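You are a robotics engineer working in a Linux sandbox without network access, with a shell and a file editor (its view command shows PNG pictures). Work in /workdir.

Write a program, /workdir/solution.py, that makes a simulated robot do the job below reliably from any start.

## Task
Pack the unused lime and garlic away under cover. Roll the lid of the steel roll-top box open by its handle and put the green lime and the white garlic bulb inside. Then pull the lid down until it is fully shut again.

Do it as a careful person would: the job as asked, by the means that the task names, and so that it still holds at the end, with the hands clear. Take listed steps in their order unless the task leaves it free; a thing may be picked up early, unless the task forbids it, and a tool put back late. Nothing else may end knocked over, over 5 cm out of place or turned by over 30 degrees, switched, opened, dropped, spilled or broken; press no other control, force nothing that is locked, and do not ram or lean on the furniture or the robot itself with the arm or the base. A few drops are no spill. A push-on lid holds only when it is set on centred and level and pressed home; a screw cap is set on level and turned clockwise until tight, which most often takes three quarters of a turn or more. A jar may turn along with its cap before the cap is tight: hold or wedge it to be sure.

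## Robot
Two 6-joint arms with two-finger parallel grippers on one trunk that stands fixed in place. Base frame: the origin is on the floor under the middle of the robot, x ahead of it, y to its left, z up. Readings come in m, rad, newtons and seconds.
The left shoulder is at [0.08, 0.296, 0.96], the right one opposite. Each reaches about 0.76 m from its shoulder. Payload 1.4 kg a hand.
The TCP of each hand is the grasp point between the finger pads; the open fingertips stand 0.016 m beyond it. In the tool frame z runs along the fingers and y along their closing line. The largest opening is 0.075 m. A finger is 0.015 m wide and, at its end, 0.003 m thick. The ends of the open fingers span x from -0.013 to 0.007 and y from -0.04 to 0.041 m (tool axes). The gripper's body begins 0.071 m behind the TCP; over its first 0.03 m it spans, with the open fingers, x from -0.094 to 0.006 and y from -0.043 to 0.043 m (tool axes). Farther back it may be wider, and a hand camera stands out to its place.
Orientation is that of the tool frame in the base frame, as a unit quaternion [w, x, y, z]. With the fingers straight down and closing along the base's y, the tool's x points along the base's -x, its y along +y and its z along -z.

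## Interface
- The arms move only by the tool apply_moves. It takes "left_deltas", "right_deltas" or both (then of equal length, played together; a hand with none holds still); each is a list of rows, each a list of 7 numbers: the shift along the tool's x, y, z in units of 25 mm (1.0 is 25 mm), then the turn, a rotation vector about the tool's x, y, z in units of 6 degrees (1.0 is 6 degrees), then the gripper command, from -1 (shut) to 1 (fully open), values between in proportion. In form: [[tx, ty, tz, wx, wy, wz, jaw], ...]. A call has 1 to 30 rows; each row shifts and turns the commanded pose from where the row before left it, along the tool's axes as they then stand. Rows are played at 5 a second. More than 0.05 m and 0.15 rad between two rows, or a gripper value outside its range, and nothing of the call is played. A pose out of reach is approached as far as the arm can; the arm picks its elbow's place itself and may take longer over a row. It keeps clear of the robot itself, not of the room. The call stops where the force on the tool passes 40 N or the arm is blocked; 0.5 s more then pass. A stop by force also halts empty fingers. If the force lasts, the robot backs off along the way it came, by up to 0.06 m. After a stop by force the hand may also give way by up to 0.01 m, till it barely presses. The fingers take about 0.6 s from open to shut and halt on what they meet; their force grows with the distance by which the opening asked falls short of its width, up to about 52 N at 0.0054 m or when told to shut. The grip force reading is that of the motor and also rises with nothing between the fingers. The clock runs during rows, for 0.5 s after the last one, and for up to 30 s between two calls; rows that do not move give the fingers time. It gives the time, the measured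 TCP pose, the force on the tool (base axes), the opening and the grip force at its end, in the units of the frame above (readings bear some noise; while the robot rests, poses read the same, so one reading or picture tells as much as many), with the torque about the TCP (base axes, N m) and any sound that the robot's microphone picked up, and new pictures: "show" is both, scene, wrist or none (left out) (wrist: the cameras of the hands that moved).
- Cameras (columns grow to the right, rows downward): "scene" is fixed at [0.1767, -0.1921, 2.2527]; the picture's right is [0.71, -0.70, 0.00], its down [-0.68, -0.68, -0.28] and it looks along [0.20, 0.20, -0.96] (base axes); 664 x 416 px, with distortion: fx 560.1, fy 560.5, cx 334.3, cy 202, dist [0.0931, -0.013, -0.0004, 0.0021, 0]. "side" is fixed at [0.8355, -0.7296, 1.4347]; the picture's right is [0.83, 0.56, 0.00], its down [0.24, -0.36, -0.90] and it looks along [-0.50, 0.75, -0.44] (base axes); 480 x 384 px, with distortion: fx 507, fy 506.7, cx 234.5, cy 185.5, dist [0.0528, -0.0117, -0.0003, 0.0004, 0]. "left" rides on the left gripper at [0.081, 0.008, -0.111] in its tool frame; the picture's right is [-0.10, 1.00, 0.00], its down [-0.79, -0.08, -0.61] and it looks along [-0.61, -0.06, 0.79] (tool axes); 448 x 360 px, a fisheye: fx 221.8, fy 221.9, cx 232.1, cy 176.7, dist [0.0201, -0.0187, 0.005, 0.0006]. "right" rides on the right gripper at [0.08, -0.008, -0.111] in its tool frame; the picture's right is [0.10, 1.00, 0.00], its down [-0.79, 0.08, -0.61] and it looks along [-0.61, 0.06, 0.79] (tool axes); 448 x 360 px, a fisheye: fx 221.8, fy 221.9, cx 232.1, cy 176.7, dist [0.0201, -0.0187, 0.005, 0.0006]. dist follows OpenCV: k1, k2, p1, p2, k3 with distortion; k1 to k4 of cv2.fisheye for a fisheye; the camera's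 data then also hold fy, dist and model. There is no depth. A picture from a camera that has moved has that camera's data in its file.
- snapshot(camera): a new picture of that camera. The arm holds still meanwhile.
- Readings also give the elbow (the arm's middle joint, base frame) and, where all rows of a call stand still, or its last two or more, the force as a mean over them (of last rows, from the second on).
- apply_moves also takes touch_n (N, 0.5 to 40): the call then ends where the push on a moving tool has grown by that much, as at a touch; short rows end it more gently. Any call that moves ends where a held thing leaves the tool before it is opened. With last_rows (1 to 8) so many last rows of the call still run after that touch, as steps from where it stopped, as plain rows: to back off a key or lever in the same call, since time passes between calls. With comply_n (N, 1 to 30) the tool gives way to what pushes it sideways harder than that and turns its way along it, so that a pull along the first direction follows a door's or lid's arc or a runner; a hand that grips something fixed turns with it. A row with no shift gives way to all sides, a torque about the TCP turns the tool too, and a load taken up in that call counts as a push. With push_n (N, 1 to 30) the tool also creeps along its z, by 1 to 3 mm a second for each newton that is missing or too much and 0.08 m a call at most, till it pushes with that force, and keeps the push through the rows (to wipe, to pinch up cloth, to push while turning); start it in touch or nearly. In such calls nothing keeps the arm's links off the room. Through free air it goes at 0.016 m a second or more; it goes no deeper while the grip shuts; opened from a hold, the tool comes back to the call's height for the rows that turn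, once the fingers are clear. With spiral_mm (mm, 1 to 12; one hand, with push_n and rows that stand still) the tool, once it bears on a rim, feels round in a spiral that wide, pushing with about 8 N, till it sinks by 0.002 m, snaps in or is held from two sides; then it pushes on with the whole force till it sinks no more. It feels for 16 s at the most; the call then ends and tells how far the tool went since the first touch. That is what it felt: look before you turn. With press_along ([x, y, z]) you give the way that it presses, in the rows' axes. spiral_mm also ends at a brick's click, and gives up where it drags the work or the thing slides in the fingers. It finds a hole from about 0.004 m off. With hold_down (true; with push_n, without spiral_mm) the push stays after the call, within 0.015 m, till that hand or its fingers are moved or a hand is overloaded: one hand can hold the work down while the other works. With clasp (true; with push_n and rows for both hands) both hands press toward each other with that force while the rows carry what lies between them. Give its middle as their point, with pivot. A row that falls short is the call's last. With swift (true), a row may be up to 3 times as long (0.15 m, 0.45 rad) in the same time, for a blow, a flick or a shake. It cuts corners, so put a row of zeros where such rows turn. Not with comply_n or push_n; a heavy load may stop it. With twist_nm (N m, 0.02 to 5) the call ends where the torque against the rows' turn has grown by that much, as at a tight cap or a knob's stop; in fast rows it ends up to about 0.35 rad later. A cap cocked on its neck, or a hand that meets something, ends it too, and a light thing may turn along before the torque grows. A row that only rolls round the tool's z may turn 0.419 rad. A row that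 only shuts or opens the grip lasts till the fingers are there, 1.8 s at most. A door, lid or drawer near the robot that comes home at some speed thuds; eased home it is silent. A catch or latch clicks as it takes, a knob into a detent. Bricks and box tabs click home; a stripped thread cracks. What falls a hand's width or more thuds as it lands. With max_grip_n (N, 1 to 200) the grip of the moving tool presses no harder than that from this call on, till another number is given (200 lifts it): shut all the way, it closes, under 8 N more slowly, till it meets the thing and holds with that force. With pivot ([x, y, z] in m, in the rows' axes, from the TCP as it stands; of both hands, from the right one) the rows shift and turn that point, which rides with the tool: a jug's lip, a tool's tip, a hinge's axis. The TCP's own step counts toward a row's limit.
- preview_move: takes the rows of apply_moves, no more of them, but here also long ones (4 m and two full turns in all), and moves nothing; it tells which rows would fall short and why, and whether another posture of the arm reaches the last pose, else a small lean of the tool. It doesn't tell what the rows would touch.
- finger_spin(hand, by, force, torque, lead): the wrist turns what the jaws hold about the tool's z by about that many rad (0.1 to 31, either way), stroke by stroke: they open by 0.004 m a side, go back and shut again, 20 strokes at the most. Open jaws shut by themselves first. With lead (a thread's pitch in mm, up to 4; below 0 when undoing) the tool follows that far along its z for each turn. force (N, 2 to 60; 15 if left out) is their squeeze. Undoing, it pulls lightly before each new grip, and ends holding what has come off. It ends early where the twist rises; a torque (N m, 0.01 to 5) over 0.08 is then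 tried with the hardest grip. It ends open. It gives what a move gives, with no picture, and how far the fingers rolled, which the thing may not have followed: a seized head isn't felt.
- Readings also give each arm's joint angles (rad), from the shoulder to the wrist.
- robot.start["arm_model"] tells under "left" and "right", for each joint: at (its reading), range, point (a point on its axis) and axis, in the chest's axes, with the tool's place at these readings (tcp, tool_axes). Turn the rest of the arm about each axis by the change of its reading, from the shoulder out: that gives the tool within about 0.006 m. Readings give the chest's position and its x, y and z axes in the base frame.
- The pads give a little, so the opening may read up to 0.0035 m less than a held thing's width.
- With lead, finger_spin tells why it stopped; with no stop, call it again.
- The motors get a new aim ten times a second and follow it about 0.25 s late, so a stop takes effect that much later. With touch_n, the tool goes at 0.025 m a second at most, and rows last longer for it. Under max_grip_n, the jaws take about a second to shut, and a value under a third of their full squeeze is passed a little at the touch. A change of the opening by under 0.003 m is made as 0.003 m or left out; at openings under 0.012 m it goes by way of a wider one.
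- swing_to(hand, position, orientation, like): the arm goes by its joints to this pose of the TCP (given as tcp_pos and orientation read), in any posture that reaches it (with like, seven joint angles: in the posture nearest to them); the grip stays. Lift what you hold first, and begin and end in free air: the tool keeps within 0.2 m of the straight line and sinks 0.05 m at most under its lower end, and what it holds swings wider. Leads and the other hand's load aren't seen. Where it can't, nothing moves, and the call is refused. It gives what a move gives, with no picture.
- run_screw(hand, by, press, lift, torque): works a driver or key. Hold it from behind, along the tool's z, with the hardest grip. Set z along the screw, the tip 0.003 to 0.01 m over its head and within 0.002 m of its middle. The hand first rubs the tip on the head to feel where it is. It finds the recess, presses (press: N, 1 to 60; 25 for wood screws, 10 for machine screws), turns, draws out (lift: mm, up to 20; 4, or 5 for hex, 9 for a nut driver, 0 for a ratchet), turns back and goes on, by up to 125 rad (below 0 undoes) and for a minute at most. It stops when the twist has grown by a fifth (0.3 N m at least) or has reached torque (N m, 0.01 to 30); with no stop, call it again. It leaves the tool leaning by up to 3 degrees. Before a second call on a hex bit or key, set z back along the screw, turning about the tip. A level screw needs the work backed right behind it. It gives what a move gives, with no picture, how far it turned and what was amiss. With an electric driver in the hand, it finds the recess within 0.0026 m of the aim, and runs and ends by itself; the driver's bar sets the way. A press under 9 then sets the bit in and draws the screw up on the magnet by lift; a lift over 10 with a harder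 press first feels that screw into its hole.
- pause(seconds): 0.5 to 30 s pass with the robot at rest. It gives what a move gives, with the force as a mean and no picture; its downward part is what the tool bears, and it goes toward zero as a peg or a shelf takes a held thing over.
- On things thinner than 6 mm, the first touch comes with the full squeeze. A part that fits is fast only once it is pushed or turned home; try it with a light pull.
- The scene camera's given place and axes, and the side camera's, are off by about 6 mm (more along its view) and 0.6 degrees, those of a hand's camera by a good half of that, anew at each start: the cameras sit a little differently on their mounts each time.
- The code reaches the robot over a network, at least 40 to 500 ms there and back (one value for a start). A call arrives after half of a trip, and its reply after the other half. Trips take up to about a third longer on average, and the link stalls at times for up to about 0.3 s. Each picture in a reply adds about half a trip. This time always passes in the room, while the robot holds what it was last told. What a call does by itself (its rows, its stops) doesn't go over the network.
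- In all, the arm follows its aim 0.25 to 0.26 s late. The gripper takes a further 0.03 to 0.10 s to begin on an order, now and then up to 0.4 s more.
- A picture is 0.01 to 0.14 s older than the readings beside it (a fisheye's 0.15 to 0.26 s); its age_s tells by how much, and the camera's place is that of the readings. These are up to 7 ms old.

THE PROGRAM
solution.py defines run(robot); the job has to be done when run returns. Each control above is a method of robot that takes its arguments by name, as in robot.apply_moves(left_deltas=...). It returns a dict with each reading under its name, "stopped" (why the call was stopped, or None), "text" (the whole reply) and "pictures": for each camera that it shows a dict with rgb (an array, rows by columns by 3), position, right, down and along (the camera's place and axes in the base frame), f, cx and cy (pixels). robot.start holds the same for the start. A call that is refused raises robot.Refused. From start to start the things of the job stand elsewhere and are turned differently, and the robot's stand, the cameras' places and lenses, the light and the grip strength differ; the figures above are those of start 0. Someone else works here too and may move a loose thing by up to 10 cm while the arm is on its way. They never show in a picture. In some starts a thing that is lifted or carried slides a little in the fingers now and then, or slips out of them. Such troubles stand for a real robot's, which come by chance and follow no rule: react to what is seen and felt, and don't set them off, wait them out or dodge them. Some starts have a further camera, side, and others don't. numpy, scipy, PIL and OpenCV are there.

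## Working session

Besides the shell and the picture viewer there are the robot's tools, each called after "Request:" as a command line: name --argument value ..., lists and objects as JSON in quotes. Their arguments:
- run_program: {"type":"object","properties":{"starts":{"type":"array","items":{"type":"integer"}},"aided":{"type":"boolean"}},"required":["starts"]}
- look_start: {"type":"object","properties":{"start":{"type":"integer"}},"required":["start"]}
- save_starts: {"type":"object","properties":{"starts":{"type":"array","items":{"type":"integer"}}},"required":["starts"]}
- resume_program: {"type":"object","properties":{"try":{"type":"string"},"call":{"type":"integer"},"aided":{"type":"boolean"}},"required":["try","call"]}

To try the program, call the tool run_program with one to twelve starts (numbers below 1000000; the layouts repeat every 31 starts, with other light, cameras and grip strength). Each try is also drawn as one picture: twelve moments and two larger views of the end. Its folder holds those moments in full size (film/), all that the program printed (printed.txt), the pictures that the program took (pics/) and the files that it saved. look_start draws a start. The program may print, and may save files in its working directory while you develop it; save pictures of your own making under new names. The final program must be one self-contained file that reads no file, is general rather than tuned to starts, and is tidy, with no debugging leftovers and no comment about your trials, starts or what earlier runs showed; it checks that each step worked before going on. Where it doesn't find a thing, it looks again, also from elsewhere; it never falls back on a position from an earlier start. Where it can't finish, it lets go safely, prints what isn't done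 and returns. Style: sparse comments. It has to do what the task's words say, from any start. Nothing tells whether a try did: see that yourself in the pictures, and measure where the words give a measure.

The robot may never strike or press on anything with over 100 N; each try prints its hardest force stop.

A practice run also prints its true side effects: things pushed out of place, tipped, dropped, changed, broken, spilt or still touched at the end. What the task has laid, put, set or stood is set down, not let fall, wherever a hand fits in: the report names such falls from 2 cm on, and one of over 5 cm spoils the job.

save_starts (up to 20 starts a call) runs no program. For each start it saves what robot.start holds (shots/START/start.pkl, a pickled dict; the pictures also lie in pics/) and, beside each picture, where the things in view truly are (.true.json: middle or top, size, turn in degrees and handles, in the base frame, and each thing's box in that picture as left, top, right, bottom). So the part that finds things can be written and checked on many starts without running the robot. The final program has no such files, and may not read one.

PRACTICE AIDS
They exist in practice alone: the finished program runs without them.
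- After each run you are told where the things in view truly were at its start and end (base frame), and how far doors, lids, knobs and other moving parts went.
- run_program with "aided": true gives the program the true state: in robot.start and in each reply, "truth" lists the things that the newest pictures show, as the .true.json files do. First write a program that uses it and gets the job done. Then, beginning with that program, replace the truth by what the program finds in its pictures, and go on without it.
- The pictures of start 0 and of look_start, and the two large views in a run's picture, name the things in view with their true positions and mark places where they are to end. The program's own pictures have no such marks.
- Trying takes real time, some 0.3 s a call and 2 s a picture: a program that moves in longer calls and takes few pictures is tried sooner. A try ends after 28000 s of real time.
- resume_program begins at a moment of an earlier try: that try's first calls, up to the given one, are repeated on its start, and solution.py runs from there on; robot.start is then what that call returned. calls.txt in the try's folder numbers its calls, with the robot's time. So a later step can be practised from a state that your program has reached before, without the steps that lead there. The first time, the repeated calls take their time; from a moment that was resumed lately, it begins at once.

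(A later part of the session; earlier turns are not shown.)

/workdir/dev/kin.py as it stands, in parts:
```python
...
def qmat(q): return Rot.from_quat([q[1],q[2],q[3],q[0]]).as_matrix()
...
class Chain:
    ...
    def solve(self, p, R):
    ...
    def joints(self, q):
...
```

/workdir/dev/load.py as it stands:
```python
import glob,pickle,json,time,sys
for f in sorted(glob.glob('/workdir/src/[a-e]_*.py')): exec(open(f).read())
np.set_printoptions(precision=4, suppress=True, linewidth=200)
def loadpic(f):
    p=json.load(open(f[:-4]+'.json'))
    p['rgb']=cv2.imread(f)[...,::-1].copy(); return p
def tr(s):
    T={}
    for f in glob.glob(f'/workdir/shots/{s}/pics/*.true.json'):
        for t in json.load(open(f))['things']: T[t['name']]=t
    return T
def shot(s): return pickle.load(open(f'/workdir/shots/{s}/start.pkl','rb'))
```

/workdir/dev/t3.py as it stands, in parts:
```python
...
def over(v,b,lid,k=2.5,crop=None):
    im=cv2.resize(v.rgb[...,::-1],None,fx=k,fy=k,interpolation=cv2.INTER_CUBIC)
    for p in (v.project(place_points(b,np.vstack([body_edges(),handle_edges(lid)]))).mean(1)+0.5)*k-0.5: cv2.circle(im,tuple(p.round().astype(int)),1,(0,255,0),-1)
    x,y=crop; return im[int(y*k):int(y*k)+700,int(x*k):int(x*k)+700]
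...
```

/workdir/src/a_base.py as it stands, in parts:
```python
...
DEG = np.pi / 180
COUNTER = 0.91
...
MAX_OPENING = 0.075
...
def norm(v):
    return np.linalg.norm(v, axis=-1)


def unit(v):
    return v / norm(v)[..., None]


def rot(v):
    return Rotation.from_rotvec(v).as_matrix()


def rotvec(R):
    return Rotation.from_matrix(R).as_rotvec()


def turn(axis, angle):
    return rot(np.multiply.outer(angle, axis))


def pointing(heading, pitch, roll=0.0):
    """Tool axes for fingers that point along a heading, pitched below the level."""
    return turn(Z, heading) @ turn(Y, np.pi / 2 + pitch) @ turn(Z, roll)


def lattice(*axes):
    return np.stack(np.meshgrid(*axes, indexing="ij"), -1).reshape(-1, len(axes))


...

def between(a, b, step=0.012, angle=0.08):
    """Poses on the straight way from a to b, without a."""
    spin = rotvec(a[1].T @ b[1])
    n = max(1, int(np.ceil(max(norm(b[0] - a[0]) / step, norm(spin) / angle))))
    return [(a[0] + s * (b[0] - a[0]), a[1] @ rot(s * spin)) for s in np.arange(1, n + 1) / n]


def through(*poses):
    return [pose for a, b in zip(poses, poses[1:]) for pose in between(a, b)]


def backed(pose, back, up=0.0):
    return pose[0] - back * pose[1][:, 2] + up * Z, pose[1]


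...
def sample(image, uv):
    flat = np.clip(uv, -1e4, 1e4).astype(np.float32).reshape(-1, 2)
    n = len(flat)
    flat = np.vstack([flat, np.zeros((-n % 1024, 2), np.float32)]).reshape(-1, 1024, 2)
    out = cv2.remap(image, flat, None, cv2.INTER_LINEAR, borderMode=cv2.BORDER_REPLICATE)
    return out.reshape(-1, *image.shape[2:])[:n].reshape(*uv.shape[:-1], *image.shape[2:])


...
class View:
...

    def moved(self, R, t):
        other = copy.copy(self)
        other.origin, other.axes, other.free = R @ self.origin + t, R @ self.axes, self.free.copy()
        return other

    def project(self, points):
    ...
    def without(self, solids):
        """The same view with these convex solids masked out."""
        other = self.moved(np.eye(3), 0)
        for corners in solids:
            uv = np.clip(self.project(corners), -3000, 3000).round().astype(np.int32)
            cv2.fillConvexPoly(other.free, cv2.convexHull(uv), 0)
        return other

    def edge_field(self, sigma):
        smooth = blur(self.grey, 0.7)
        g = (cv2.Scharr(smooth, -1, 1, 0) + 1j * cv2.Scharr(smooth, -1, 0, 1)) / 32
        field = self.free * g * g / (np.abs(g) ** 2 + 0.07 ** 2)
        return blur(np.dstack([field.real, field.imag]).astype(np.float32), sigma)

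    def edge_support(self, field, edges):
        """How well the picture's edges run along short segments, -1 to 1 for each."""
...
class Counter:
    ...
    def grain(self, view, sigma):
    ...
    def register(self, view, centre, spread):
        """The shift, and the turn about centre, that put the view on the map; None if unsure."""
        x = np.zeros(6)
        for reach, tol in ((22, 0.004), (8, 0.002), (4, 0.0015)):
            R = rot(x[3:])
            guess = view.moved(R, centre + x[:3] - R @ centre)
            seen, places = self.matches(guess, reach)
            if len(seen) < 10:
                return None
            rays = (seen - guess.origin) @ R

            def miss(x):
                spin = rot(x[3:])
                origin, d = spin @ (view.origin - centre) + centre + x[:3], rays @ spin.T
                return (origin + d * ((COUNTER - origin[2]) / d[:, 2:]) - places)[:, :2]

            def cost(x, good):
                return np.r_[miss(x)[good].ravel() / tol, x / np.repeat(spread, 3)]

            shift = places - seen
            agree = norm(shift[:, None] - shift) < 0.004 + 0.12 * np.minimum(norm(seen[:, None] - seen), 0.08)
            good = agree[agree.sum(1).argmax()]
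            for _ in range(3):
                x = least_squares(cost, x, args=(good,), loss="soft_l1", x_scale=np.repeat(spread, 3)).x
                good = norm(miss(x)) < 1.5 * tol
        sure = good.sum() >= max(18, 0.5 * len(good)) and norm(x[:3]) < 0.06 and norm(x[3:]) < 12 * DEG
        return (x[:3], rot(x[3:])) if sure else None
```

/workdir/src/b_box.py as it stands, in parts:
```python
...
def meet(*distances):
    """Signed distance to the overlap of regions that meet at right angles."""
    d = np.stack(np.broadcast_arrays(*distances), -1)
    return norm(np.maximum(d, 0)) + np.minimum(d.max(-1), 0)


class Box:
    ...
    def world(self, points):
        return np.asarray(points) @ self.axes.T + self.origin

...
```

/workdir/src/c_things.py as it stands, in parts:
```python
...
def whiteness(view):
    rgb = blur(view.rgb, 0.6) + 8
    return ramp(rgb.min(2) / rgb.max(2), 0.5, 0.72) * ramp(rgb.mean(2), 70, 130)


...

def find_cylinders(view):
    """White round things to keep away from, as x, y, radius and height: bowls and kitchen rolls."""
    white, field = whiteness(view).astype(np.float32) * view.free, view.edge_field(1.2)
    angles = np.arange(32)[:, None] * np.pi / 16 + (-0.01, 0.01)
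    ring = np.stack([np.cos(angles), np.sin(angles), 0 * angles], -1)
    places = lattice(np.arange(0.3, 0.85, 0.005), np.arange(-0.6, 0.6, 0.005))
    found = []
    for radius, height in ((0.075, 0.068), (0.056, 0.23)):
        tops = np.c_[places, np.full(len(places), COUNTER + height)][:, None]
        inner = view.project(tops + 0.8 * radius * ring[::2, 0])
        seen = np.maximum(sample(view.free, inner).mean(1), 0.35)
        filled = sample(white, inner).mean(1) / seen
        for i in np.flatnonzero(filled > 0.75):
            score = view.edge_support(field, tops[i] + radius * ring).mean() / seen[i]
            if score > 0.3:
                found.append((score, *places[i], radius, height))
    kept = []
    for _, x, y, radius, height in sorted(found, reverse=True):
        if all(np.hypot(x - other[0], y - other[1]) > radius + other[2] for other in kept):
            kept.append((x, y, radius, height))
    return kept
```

```bash
cd /workdir; python - <<'E'
s=open('src/c_things.py').read()
i=s.index('def find_cylinders')
s=s[:i]+'''class Bowl:
    RADIUS, HEIGHT = 0.075, 0.068

    def __init__(self, xy):
        self.xy = xy

    @classmethod
    def find_all(cls, view):
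        white, field = whiteness(view).astype(np.float32) * view.free, view.edge_field(1.2)
        angles = np.arange(32)[:, None] * np.pi / 16 + (-0.01, 0.01)
        rim = cls.RADIUS * np.stack([np.cos(angles), np.sin(angles), 0 * angles], -1)
        tops = lattice(np.arange(0.3, 0.8, 0.005), np.arange(-0.6, 0.6, 0.005), [COUNTER + cls.HEIGHT])
        inner = view.project(tops[:, None] + 0.8 * rim[::2, 0])
        seen = np.maximum(sample(view.free, inner).mean(1), 0.35)
        filled = np.flatnonzero(sample(white, inner).mean(1) > 0.75 * seen)
        scores = np.array([view.edge_support(field, tops[i] + rim).mean() / seen[i] for i in filled])
        bowls = []
        for top in tops[filled[np.argsort(-scores)[:np.sum(scores > 0.3)]]]:
            if all(norm(top[:2] - bowl.xy) > 2 * cls.RADIUS for bowl in bowls):
                bowls.append(cls(top[:2]))
        return bowls

    def distance(self, points):
        return meet(norm(points[..., :2] - self.xy) - self.RADIUS, points[..., 2] - COUNTER - self.HEIGHT)

'''
open('src/c_things.py','w').write(s)
E
cat > dev/t6.py <<'E'
exec(open('dev/kin.py').read())
S=pickle.load(open('shots/0/start.pkl','rb'))
for side in('left','right'):
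    C=Chain(S['arm_model'][side],np.array(S['chest position']))
    print(side,C.base,C.links,C.offset,C.zero); print(C.limits)
    q=C.solve(np.array(S[side+'_tcp_pos']),qmat(S[side+'_orientation'])); print(q, S[side+'_joint angles'])
    sg=1 if side=='left' else -1
    for q in ([0.6*sg,-0.5,2.0,0.9,0,0],[0.6*sg,-0.6,2.1,1.0,0,0],[0.6*sg,-0.4,1.9,1.2,0,0],[0.6*sg,-0.7,2.2,1.0,0,0],[0.6*sg,-0.45,1.95,1.0,0,0]):
        p,R,pts,_=C.joints(np.array(q)); print(q,p,np.degrees(np.arcsin(-R[2,2])).round(),pts.round(3).tolist(),(p+R@[0.09,0,-0.121]))
E
python dev/t6.py; cat runs/007_start6/calls.txt | head; grep -n "" runs/003_start0/printed.txt | head -40
```

```text
left [0.06   0.2999 0.96  ] [0.02   0.264  0.2522 0.074 ] [0.044  0.     0.1663] [-0.381   0.0001 -0.2403  0.2403 -1.5793 -0.3824]
[[-2.5831  3.0194]
 [-1.5358  2.0596]
 [ 0.15    2.814 ]
 [-1.2956  1.7762]
 [-1.5443  1.5274]
 [-2.0595  2.0595]]
[-0.1912  0.1328  1.8309  1.1727 -0.0051 -0.1911] [0.19, 0.133, 0.0, 2.072, 0.932, 1.574, 0.192]
[0.6, -0.5, 2.0, 0.9, 0, 0] [0.2869 0.4551 1.0026] 48.0 [[0.076, 0.311, 0.96], [-0.028, 0.24, 1.192], [0.18, 0.382, 1.21], [0.221, 0.41, 1.155]] [0.1647 0.3715 1.031 ]
[0.6, -0.6, 2.1, 1.0, 0, 0] [0.2507 0.4304 0.9769] 53.0 [[0.076, 0.311, 0.96], [-0.047, 0.227, 1.178], [0.161, 0.369, 1.196], [0.198, 0.394, 1.136]] [0.1315 0.3488 1.02  ]
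[0.6, -0.4, 1.9, 1.2, 0, 0] [0.2512 0.4308 0.9849] 65.0 [[0.076, 0.311, 0.96], [-0.008, 0.253, 1.203], [0.199, 0.395, 1.221], [0.225, 0.413, 1.154]] [0.1414 0.3556 1.0559]
[0.6, -0.7, 2.2, 1.0, 0, 0] [0.2334 0.4185 0.9609] 53.0 [[0.076, 0.311, 0.96], [-0.064, 0.215, 1.162], [0.144, 0.357, 1.18], [0.18, 0.382, 1.12]] [0.1141 0.3369 1.004 ]
[0.6, -0.45, 1.95, 1.0, 0, 0] [0.279  0.4497 0.9967] 53.0 [[0.076, 0.311, 0.96], [-0.018, 0.246, 1.198], [0.189, 0.388, 1.216], [0.226, 0.413, 1.156]] [0.1597 0.3681 1.0398]
right [ 0.06   -0.3001  0.96  ] [0.02   0.264  0.2523 0.0739] [ 0.044  -0.      0.1664] [ 0.     -0.0002 -0.2399  0.2401 -1.5709  0.    ]
[[-2.5831  3.0194]
 [-1.536   2.0593]
 [ 0.15    2.8144]
 [-1.2958  1.776 ]
 [-1.5359  1.5358]
 [-2.0595  2.0595]]
[-0.2694  0.1279  1.8391  1.1698 -0.0054 -0.2674] [-0.269, 0.129, 0.0, 2.077, 0.932, 1.566, -0.267]
[-0.6, -0.5, 2.0, 0.9, 0, 0] [ 0.2869 -0.4554  1.0026] 48.0 [[0.077, -0.311, 0.96], [-0.028, -0.24, 1.192], [0.18, -0.382, 1.21], [0.221, -0.41, 1.155]] [ 0.1647 -0.3718  1.031 ]
[-0.6, -0.6, 2.1, 1.0, 0, 0] [ 0.2508 -0.4306  0.9769] 53.0 [[0.077, -0.311, 0.96], [-0.046, -0.227, 1.178], [0.161, -0.369, 1.196], [0.198, -0.394, 1.136]] [ 0.1315 -0.349   1.0199]
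[-0.6, -0.4, 1.9, 1.2, 0, 0] [ 0.2513 -0.431   0.9849] 65.0 [[0.077, -0.311, 0.96], [-0.008, -0.253, 1.203], [0.199, -0.395, 1.221], [0.225, -0.413, 1.154]] [ 0.1414 -0.3558  1.0559]
[-0.6, -0.7, 2.2, 1.0, 0, 0] [ 0.2334 -0.4188  0.9609] 53.0 [[0.077, -0.311, 0.96], [-0.064, -0.215, 1.162], [0.144, -0.357, 1.18], [0.18, -0.382, 1.121]] [ 0.1141 -0.3372  1.004 ]
[-0.6, -0.45, 1.95, 1.0, 0, 0] [ 0.279  -0.45    0.9967] 53.0 [[0.077, -0.311, 0.96], [-0.018, -0.247, 1.198], [0.189, -0.389, 1.216], [0.226, -0.414, 1.156]] [ 0.1597 -0.3684  1.0398]
1 1.6 s apply_moves
2 7.1 s apply_moves
3 9.2 s apply_moves
4 10.8 s apply_moves
5 14.4 s apply_moves
6 17.2 s apply_moves
7 19.1 s apply_moves
8 21.1 s apply_moves
9 22.9 s apply_moves
10 24.6 s apply_moves
1:[{'name': 'steel roll-top box lid', 'centre': [0.54, 0.047, 1.026], 'handles': [[0.449, 0.047, 0.963]], 'moves': 'turns', 'axis': [0.0, 1.0, 0.0], 'pivot': [0.65, 0.047, 0.92], 'now': -0.0, 'shut_open': [0.0, 78.0]}, {'name': 'lime', 'centre': [0.424, 0.18, 0.933], 'size': [0.059, 0.048, 0.046], 'yaw': -107.0, 'tilt': 0, 'foot_top_z': [0.91, 0.956]}, {'name': 'garlic bulb', 'centre': [0.393, -0.181, 0.936], 'size': [0.056, 0.056, 0.052], 'yaw': -43.0, 'tilt': 3, 'foot_top_z': [0.908, 0.964]}, {'name': 'prep bowl', 'centre': [0.475, -0.32, 0.944], 'size': [0.15, 0.148, 0.068], 'yaw': 90.0, 'tilt': 0, 'foot_top_z': [0.91, 0.978]}, {'name': 'chopping board leaf', 'centre': [0.468, -0.619, 0.919], 'handles': [[0.388, -0.62, 0.921]], 'moves': 'turns', 'axis': [0.0, 1.0, 0.0], 'pivot': [0.556, -0.62, 0.929], 'now': -0.0, 'shut_open': [180.0, 0.0]}, {'name': 'teaspoon', 'centre': [0.595, -0.3, 0.917], 'size': [0.14, 0.029, 0.014], 'yaw': 94.0, 'tilt': 0, 'foot_top_z': [0.91, 0.924], 'handles': [[0.596, -0.319, 0.917]]}, {'name': 'top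 utensil unit drawer', 'centre': [0.591, -0.498, 0.779], 'handles': [[0.362, -0.498, 0.797]], 'moves': 'slides', 'axis': [-1.0, 0.0, 0.0], 'now': 0.0, 'shut_open': [0.0, 0.47]}, {'name': 'left pantry cupboard door', 'centre': [0.395, 0.323, 0.51], 'handles': [[0.362, 0.188, 0.747]], 'moves': 'turns', 'axis': [0.0, 0.0, -1.0], 'pivot': [0.386, 0.495, 0.509], 'now': 0.0, 'shut_open': [0.0, 108.0]}, {'name': 'steel roll-top box', 'centre': [0.606, 0.047, 1.002], 'size': [0.38, 0.262, 0.185], 'yaw': -90.0, 'tilt': 0, 'foot_top_z': [0.91, 1.095]}, {'name': 'second utensil unit drawer', 'centre': [0.591, -0.498, 0.635], 'handles': [[0.362, -0.498, 0.653]], 'moves': 'slides', 'axis': [-1.0, 0.0, 0.0], 'now': 0.0, 'shut_open': [0.0, 0.47]}, {'name': 'kitchen roll', 'centre': [0.65, 0.42, 1.025], 'size': [0.112, 0.112, 0.23], 'yaw': 90.0, 'tilt': 0, 'foot_top_z': [0.91, 1.14]}, {'name': 'folding chopping board', 'centre': [0.644, -0.617, 0.919], 'size': [0.278, 0.16, 0.019], 'yaw': 90.0, 'tilt': 0, 'foot_top_z': [0.91, 0.929], 'handles': [[0.717, -0.615, 0.919]]}]
2: left t 1.8 p [0.299  0.2472 1.0347] err [ -1.1   1.4 -49.8] rerr [-0.  -0.2  0.1] F [-2.3, 0.5, -2.4] w 0.075 0.1 None
3: left t 2.8 p [0.2989 0.247  1.0347] err [ -1.2   1.2 -49.8] rerr [-0.  -0.1 -0. ] F [-2.9, 0.6, -2.0] w 0.075 0.0 None
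4: left t 3.8 p [0.2989 0.247  1.0347] err [ -1.2   1.2 -49.8] rerr [-0.  -0.1 -0. ] F [-2.5, 1.6, -2.0] w 0.075 0.0 None
5: right t 5.6 p [ 0.2936 -0.3747  1.0352] err [  0.2   1.  -48.7] rerr [-0.1 -0.3 -0. ] F [-0.6, 0.3, -0.1] w 0.075 0.1 None
6: right t 6.6 p [ 0.2936 -0.3747  1.0352] err [  0.2   1.  -48.7] rerr [-0.1 -0.3 -0. ] F [-1.4, 1.2, -0.5] w 0.075 0.1 None
7: right t 7.6 p [ 0.2936 -0.3747  1.0352] err [  0.2   1.  -48.7] rerr [-0.1 -0.3 -0. ] F [-1.3, 0.6, -0.9] w 0.075 0.1 None
8:time: 3.8
9:left_tcp_pos: [0.2989, 0.247, 1.0347]
10:left_orientation: [0.004, 0.0, 1.0, 0.002]
11:left_contact_force: [-2.5, 1.6, -2.0]
12:left_mean force: [-2.95, 0.96, -2.38]
13:left_torque: [-0.01, -0.04, -0.04]
14:left_width: 0.075
15:left_grasp_force: 0.0
16:left_joint angles: [0.188, 0.072, 0.0, 1.532, 1.529, 1.576, 0.188]
17:left_elbow: [0.098, 0.2929, 1.2229]
18:right_tcp_pos: [0.2935, -0.3755, 0.8839]
19:right_orientation: [0.003, 0.001, 1.0, 0.002]
20:right_contact_force: [0.3, 0.3, -0.2]
21:right_mean force: [0.13, 0.41, -0.1]
22:right_torque: [0.01, 0.01, 0.03]
23:right_width: 0.075
24:right_grasp_force: 0.1
25:right_joint angles: [-0.269, 0.129, 0.0, 2.077, 0.932, 1.566, -0.267]
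26:right_elbow: [0.1119, -0.314, 1.2221]
27:left joints allow a turn about the tool's z of: [2.269, -1.92]
28:chest position: [-0.0, -0.0001, 0.96]
29:chest axes: [[1.0, 0.0, 0.0], [0.0, 1.0, 0.0], [0.0, 0.0, 1.0]]
30: left t 11.8 p [0.3464 0.0811 1.0158] err [  0.2612   0.4535 -49.2242] rerr [ 0.3 -0.2  0.4] F [1.8, -2.1, 1.1] w 0.038 0.0 None
31:[0.986, -0.225, 0.0, 2.257, 0.246, 2.124, -0.977]
32: left t 13.7 p [0.4002 0.0628 0.9497] err [ -1.3256   0.2709 -46.5419] rerr [-0.2 -0.3  0.1] F [-1.1, 0.2, 0.5] w 0.038 0.1 None
33: left t 15.2 p [0.4127 0.0525 0.9481] err [-36.3   5.5 -14.9] rerr [-0.7 -1.5 -0.4] F [-0.5, -0.1, 0.6] w 0.038 0.0 stopped in row 4 (left hand): the force on the tool passed its limit at 40 N (the readings are from after the stop); the commanded pose is now the measured one
34:time: 15.2
35:left_tcp_pos: [0.4127, 0.0525, 0.9481]
36:left_orientation: [0.418, 0.661, 0.573, 0.245]
37:left_contact_force: [-0.5, -0.1, 0.6]
38:left_torque: [0.05, 0.02, 0.05]
39:left_width: 0.038
40:left_grasp_force: 0.0
```

```bash
cd /workdir; cat > src/d_arm.py <<'E'

# The arms

class Chain:
    """An arm's kinematics in the angles yaw, lift, elbow, wrist pitch, wrist yaw and roll."""

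    def __init__(self, model, chest):
        points, axes = np.array(model["point"]) + chest, np.array(model["axis"])
        wrist = points[6] + axes[6] * ((points[5] - points[6]) @ axes[6])
        tcp, tool = np.array(model["tcp"]) + chest, rot(rotvec(np.array(model["tool_axes"]).T))
        self.base = np.r_[points[0, :2], points[1, 2]]
        self.links = norm(np.diff([self.base, points[1], points[3], points[4], wrist], axis=0))
        self.offset = (tcp - wrist) @ tool
        moving = [0, 1, 3, 4, 5, 6]
        self.limits = np.array(model["range"])[moving]
        self.limits[1:5] += (self.solve(tcp, tool) - np.array(model["at"])[moving])[1:5, None]
        self.limits[2, 0] = 0.15

    def solve(self, p, R):
        stub, upper, fore, link = self.links
        w = p - R @ self.offset - self.base
        yaw = np.arctan2(w[..., 1], w[..., 0])
        M = turn(Z, -yaw) @ R
        pitch = np.arctan2(M[..., 0, 2], M[..., 2, 2]) % (2 * np.pi)
        r, h = norm(w[..., :2]) - stub - link * np.sin(pitch), w[..., 2] - link * np.cos(pitch)
        elbow = np.arccos(np.clip((r * r + h * h - upper ** 2 - fore ** 2) / (2 * upper * fore), -1, 1))
        lift = np.arctan2(r, h) - np.arctan2(fore * np.sin(elbow), upper + fore * np.cos(elbow))
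        return np.stack([yaw, lift, elbow, pitch - lift - elbow, np.arcsin(np.clip(-M[..., 1, 2], -1, 1)),
                         np.arctan2(M[..., 1, 0], M[..., 1, 1])], -1)

    def slack(self, q):
        return np.minimum(q - self.limits[:, 0], self.limits[:, 1] - q).min(-1)

    def forward(self, q):
        """The tool's pose, the joints from shoulder to wrist, and the wrist yaw's axis."""
        R = turn(Z, q[..., 0])
        joints = [self.base + self.links[0] * R[..., 0]]
        for i in (1, 2, 3):
            R = R @ turn(Y, q[..., i])
            joints.append(joints[-1] + self.links[i] * R[..., 2])
        tool = R @ turn(X, q[..., 4]) @ turn(Z, q[..., 5])
        return (joints[-1] + tool @ self.offset, tool), joints, R[..., 0]

    def torques(self, q, force):
        (p, R), joints, yaw_axis = self.forward(q)
        across = turn(Z, q[0])[:, 1]
        axes = [Z, across, across, across, yaw_axis, R[:, 2]]
        return np.cross(axes, p - np.array([self.base, *joints, joints[-1]])) @ force


class Arm:
    """Poses are (position, axes) in the scene's frame, except for reading and command."""
    STIFFNESS = np.array([80, 80, 80, 10, 10, 10])
    FOLDED = np.array([-0.45, 1.7, 1.25])
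    FINGER_BALLS = 12

    def __init__(self, robot, side):
        self.robot, self.side, self.sign = robot, side, 1 if side == "left" else -1
        self.chain = Chain(robot.start["arm_model"][side], np.array(robot.start["chest position"]))
        self.reply = robot.start
        self.command, self.opening = self.reading, min(self.width, MAX_OPENING)
        self.error = self.lag = np.zeros(3), np.eye(3)

    @property
    def reading(self):
        quaternion = np.roll(self.reply[self.side + "_orientation"], -1)
        return np.array(self.reply[self.side + "_tcp_pos"]), Rotation.from_quat(quaternion).as_matrix()

    @property
    def width(self):
        return self.reply[self.side + "_width"]

    @property
    def pose(self):
        return plus(self.reading, self.error)

    @property
    def goal(self):
        return plus(plus(self.command, self.lag), self.error)

    @property
    def rest(self):
        return self.pose_at(np.r_[0.7 * self.sign, self.FOLDED, 0, 0])

    def angles(self, pose):
        return self.chain.solve(*minus(pose, self.error))

    def pose_at(self, q):
        return plus(self.chain.forward(q)[0], self.error)

    def sweep(self, corners):
        """Poses on the way through these joint angles."""
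        legs = [np.linspace(a, b, 2 + int(np.abs(b - a).max() / 0.06))[1:] for a, b in zip(corners, corners[1:])]
        return list(zip(*self.pose_at(np.vstack(legs))))

    def balls(self, pose, opening):
        """Centres and radii of spheres that cover fingers, hand, camera, wrist and arm."""
        h = opening / 2
        half = [(-0.003, h + 0.001, 0.008, 0.009), (-0.008, h + 0.003, -0.012, 0.012), (-0.015, h + 0.007, -0.035, 0.017)]
        half += [(x, h + 0.012, -0.062, 0.017) for x in (-0.01, -0.043, -0.077)]
        half += [(x, 0.022, -0.085, 0.028) for x in (-0.02, -0.068)]
        hand = [(x, way * y, z, r) for x, y, z, r in half for way in (1, -1)]
        hand = np.array(hand + [(-0.043, 0, -0.125, 0.032), (0.03, 0, -0.123, 0.015), (0.09, 0, -0.121, 0.02)])
        _, (shoulder, elbow, bend, wrist), yaw_axis = self.chain.forward(self.angles(pose))
        limbs = [wrist, wrist + 0.062 * yaw_axis, *np.linspace(bend, elbow, 6), *np.linspace(elbow, shoulder, 5)[1:]]
        centres = [pose[0][..., None, :] + hand[:, :3] @ np.swapaxes(pose[1], -1, -2), np.stack(limbs, -2) + self.error[0]]
        return np.concatenate(centres, -2), np.r_[hand[:, 3], 0.032, np.full(len(limbs) - 1, 0.04)]

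    def solids(self, count=None, margin=0.006):
        centres, radii = self.balls(self.pose, self.width)
        around = unit(np.delete(lattice(*[(-1, 0, 1)] * 3), 13, 0))
        return (centres[:, None] + (radii[:, None, None] + margin) * around)[:count]

    def play(self, commands, still=2, **options):
        """Send commanded poses as rows. False if the robot stopped short."""
        jaw, rows = 2 * self.opening / MAX_OPENING - 1, []
        for p, R in through(self.command, *commands, step=0.03, angle=0.12):
            here, axes = self.command
            rows.append([*((p - here) @ axes / 0.025).tolist(), *(rotvec(axes.T @ R) / (6 * DEG)).tolist(), jaw])
            self.command = p, R
        rows += [[0, 0, 0, 0, 0, 0, jaw]] * still
        for i in range(0, len(rows), 30):
            self.reply = self.robot.apply_moves(**{self.side + "_deltas": rows[i:i + 30]}, **options)
            if self.reply["stopped"]:
                self.command, self.lag = self.reading, (np.zeros(3), np.eye(3))
                return False
        return True

    def follow(self, poses):
        return self.play([minus(minus(pose, self.error), self.lag) for pose in poses])

    def move(self, *poses, step=0.012):
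        return self.follow(through(self.goal, *poses, step=step))

    def trim(self):
        """Take the way that the tool trails its command into account from here on."""
        (p, R), (aim, axes) = self.reading, self.command
        self.lag = p - aim, R @ axes.T

    def settle(self, pose, tolerance=0.004):
        """Go to a pose in free air and make up for what the soft joints leave over."""
        for _ in range(3):
            if not self.move(pose):
                return False
            if norm(self.pose[0] - pose[0]) > 0.03:
                return False
            self.trim()
            if norm(self.pose[0] - pose[0]) < tolerance:
                break
        return True

    def push(self, pose, force):
        """Aim past a pose by as much as the soft joints need to give this force there."""
        q = self.angles(pose)
        aim = self.chain.forward(q + self.chain.torques(q, force) / self.STIFFNESS)[0]
        self.lag = np.zeros(3), np.eye(3)
        return self.play(through(self.command, aim, step=0.006))

    def unload(self):
        self.lag = np.zeros(3), np.eye(3)
        self.play([self.reading])

    def grip(self, force):
        self.opening = 0.0
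        self.play([], still=8, max_grip_n=force)

    def release(self, opening):
        self.opening = opening
        self.play([], still=5)

    def look(self):
        view = View(self.robot.snapshot(camera=self.side)["pictures"][self.side])
        return view.corrected(self.reading[0], self.error).without(self.solids(self.FINGER_BALLS + 4, 0.0))

    def locate(self, counter, clutter):
        """Look, and correct the hand's pose by the counter's grain. Gives the view and whether that worked."""
        view, centre = self.look(), self.pose[0]
        change = counter.register(view.without(clutter), centre, (0.02, 0.08))
        if change is None:
            return view, False
        self.error = plus(self.error, change)
        return view.corrected(centre, change), True

E
python - <<'E'
s=open('/workdir/src/a_base.py').read()
s=s.replace('''def between(a, b, step=0.012, angle=0.08):
    """Poses on the straight way from a to b, without a."""
    spin = rotvec(a[1].T @ b[1])
    n = max(1, int(np.ceil(max(norm(b[0] - a[0]) / step, norm(spin) / angle))))
    return [(a[0] + s * (b[0] - a[0]), a[1] @ rot(s * spin)) for s in np.arange(1, n + 1) / n]


def through(*poses):
    return [pose for a, b in zip(poses, poses[1:]) for pose in between(a, b)]


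def backed(pose, back, up=0.0):
    return pose[0] - back * pose[1][:, 2] + up * Z, pose[1]
''','''def through(*poses, step=0.012, angle=0.06):
    """Poses on the straight ways from one pose to the next, without the first."""
    path = []
    for (p, R), (goal, axes) in zip(poses, poses[1:]):
        spin = rotvec(R.T @ axes)
        n = max(1, int(np.ceil(max(norm(goal - p) / step, norm(spin) / angle))))
        path += [(p + s * (goal - p), R @ rot(s * spin)) for s in np.arange(1, n + 1) / n]
    return path


def stacked(poses):
    return tuple(np.array(part) for part in zip(*poses))


def backed(pose, back, up=0.0):
    return pose[0] - back * pose[1][..., 2] + up * Z, pose[1]


def plus(pose, change):
    return pose[0] + change[0], change[1] @ pose[1]


def minus(pose, change):
    return pose[0] - change[0], change[1].T @ pose[1]
''')
s=s.replace('''    def moved(self, R, t):
        other = copy.copy(self)
        other.origin, other.axes, other.free = R @ self.origin + t, R @ self.axes, self.free.copy()
        return other
''','''    def corrected(self, centre, change):
        """The same picture from a camera that is turned about centre and shifted."""
        other, (shift, R) = copy.copy(self), change
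        other.origin, other.axes = R @ (self.origin - centre) + centre + shift, R @ self.axes
        return other
''')
s=s.replace('''        other = self.moved(np.eye(3), 0)
''','''        other = copy.copy(self)
        other.free = self.free.copy()
''')
s=s.replace("guess = view.moved(R, centre + x[:3] - R @ centre)","guess = view.corrected(centre, (x[:3], R))")
s=s.replace('''def turn(axis, angle):
    return rot(np.multiply.outer(angle, axis))
''','''def turn(axis, angle):
    return rot(np.multiply.outer(np.ravel(angle), axis)).reshape(*np.shape(angle), 3, 3)
''')
open('/workdir/src/a_base.py','w').write(s)
E
cat > dev/t7.py <<'E'
exec(open('dev/load.py').read())
class Fake: pass
r=Fake(); r.start=shot(0); arm=Arm(r,'left')
print(arm.rest[0])
for lid in (58,62,66,70,75):
  box=Box([0.675,-0.05,0],lid*DEG)
  for pitch in (36,40,44,48):
    out=[]
    for x in (-0.12,-0.11,-0.10,-0.09,-0.08,-0.07):
        pose=(box.world([x,0.09,0.033]),pointing(0,pitch*DEG))
        c,rad=arm.balls(pose,0.075); d=box.distance(c)-rad
        out.append('%3.0f(%2d)'%(d.min()*1000,d.argmin()))
    print(lid,pitch,*out,'cam %.0f'%((c[18,2]-COUNTER-rad[18])*1000))
E
python dev/t7.py
```

```text
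[0.2536 0.463  1.0584]
58 36  22(10)  14(10)   7(10)   3(14)  -5(14) -12(14) cam 11
58 40  17(10)   9(10)   4(10)  -4(14) -12(14) -16(14) cam 22
58 44  12(10)   6(10)  -3(14) -11(14) -17(14) -16(14) cam 32
58 48   8(10)  -1(14) -10(14) -17(14) -18(14) -13(14) cam 43
62 36  23( 8)  23( 6)  19(10)  13(10)   6(14)  -1(14) cam 11
62 40  23( 8)  21(10)  14(10)   8(14)  -1(14)  -7(14) cam 22
62 44  23(10)  16(10)   9(14)   1(14)  -7(14) -11(14) cam 32
62 48  19(10)  11(14)   2(14)  -6(14) -11(14) -12(14) cam 43
66 36  23( 8)  23( 6)  23( 6)  23(10)  17(10)  10(14) cam 11
66 40  23( 8)  23( 6)  23( 6)  19(10)  11(14)   3(14) cam 22
66 44  23( 6)  23( 6)  21(10)  12(14)   4(14)  -2(14) cam 32
66 48  23( 6)  23(14)  14(14)   6(14)  -1(14)  -6(14) cam 43
70 36  23( 8)  23( 6)  23( 6)  23( 6)  23( 6)  21(14) cam 11
70 40  23( 8)  23( 6)  23( 6)  23( 6)  22(14)  14(14) cam 22
70 44  23( 6)  23( 6)  23( 6)  23( 6)  16(14)   8(14) cam 32
70 48  23( 6)  23( 6)  23( 6)  17(14)   9(14)   3(14) cam 43
75 36  23( 8)  23( 6)  23( 6)  23( 6)  23( 6)  23( 6) cam 11
75 40  23( 8)  23( 6)  23( 6)  23( 6)  23( 6)  23( 6) cam 22
75 44  23( 6)  23( 6)  23( 6)  23( 6)  23( 6)  22(14) cam 32
75 48  23( 6)  23( 6)  23( 6)  23( 6)  23(14)  15(14) cam 43
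```

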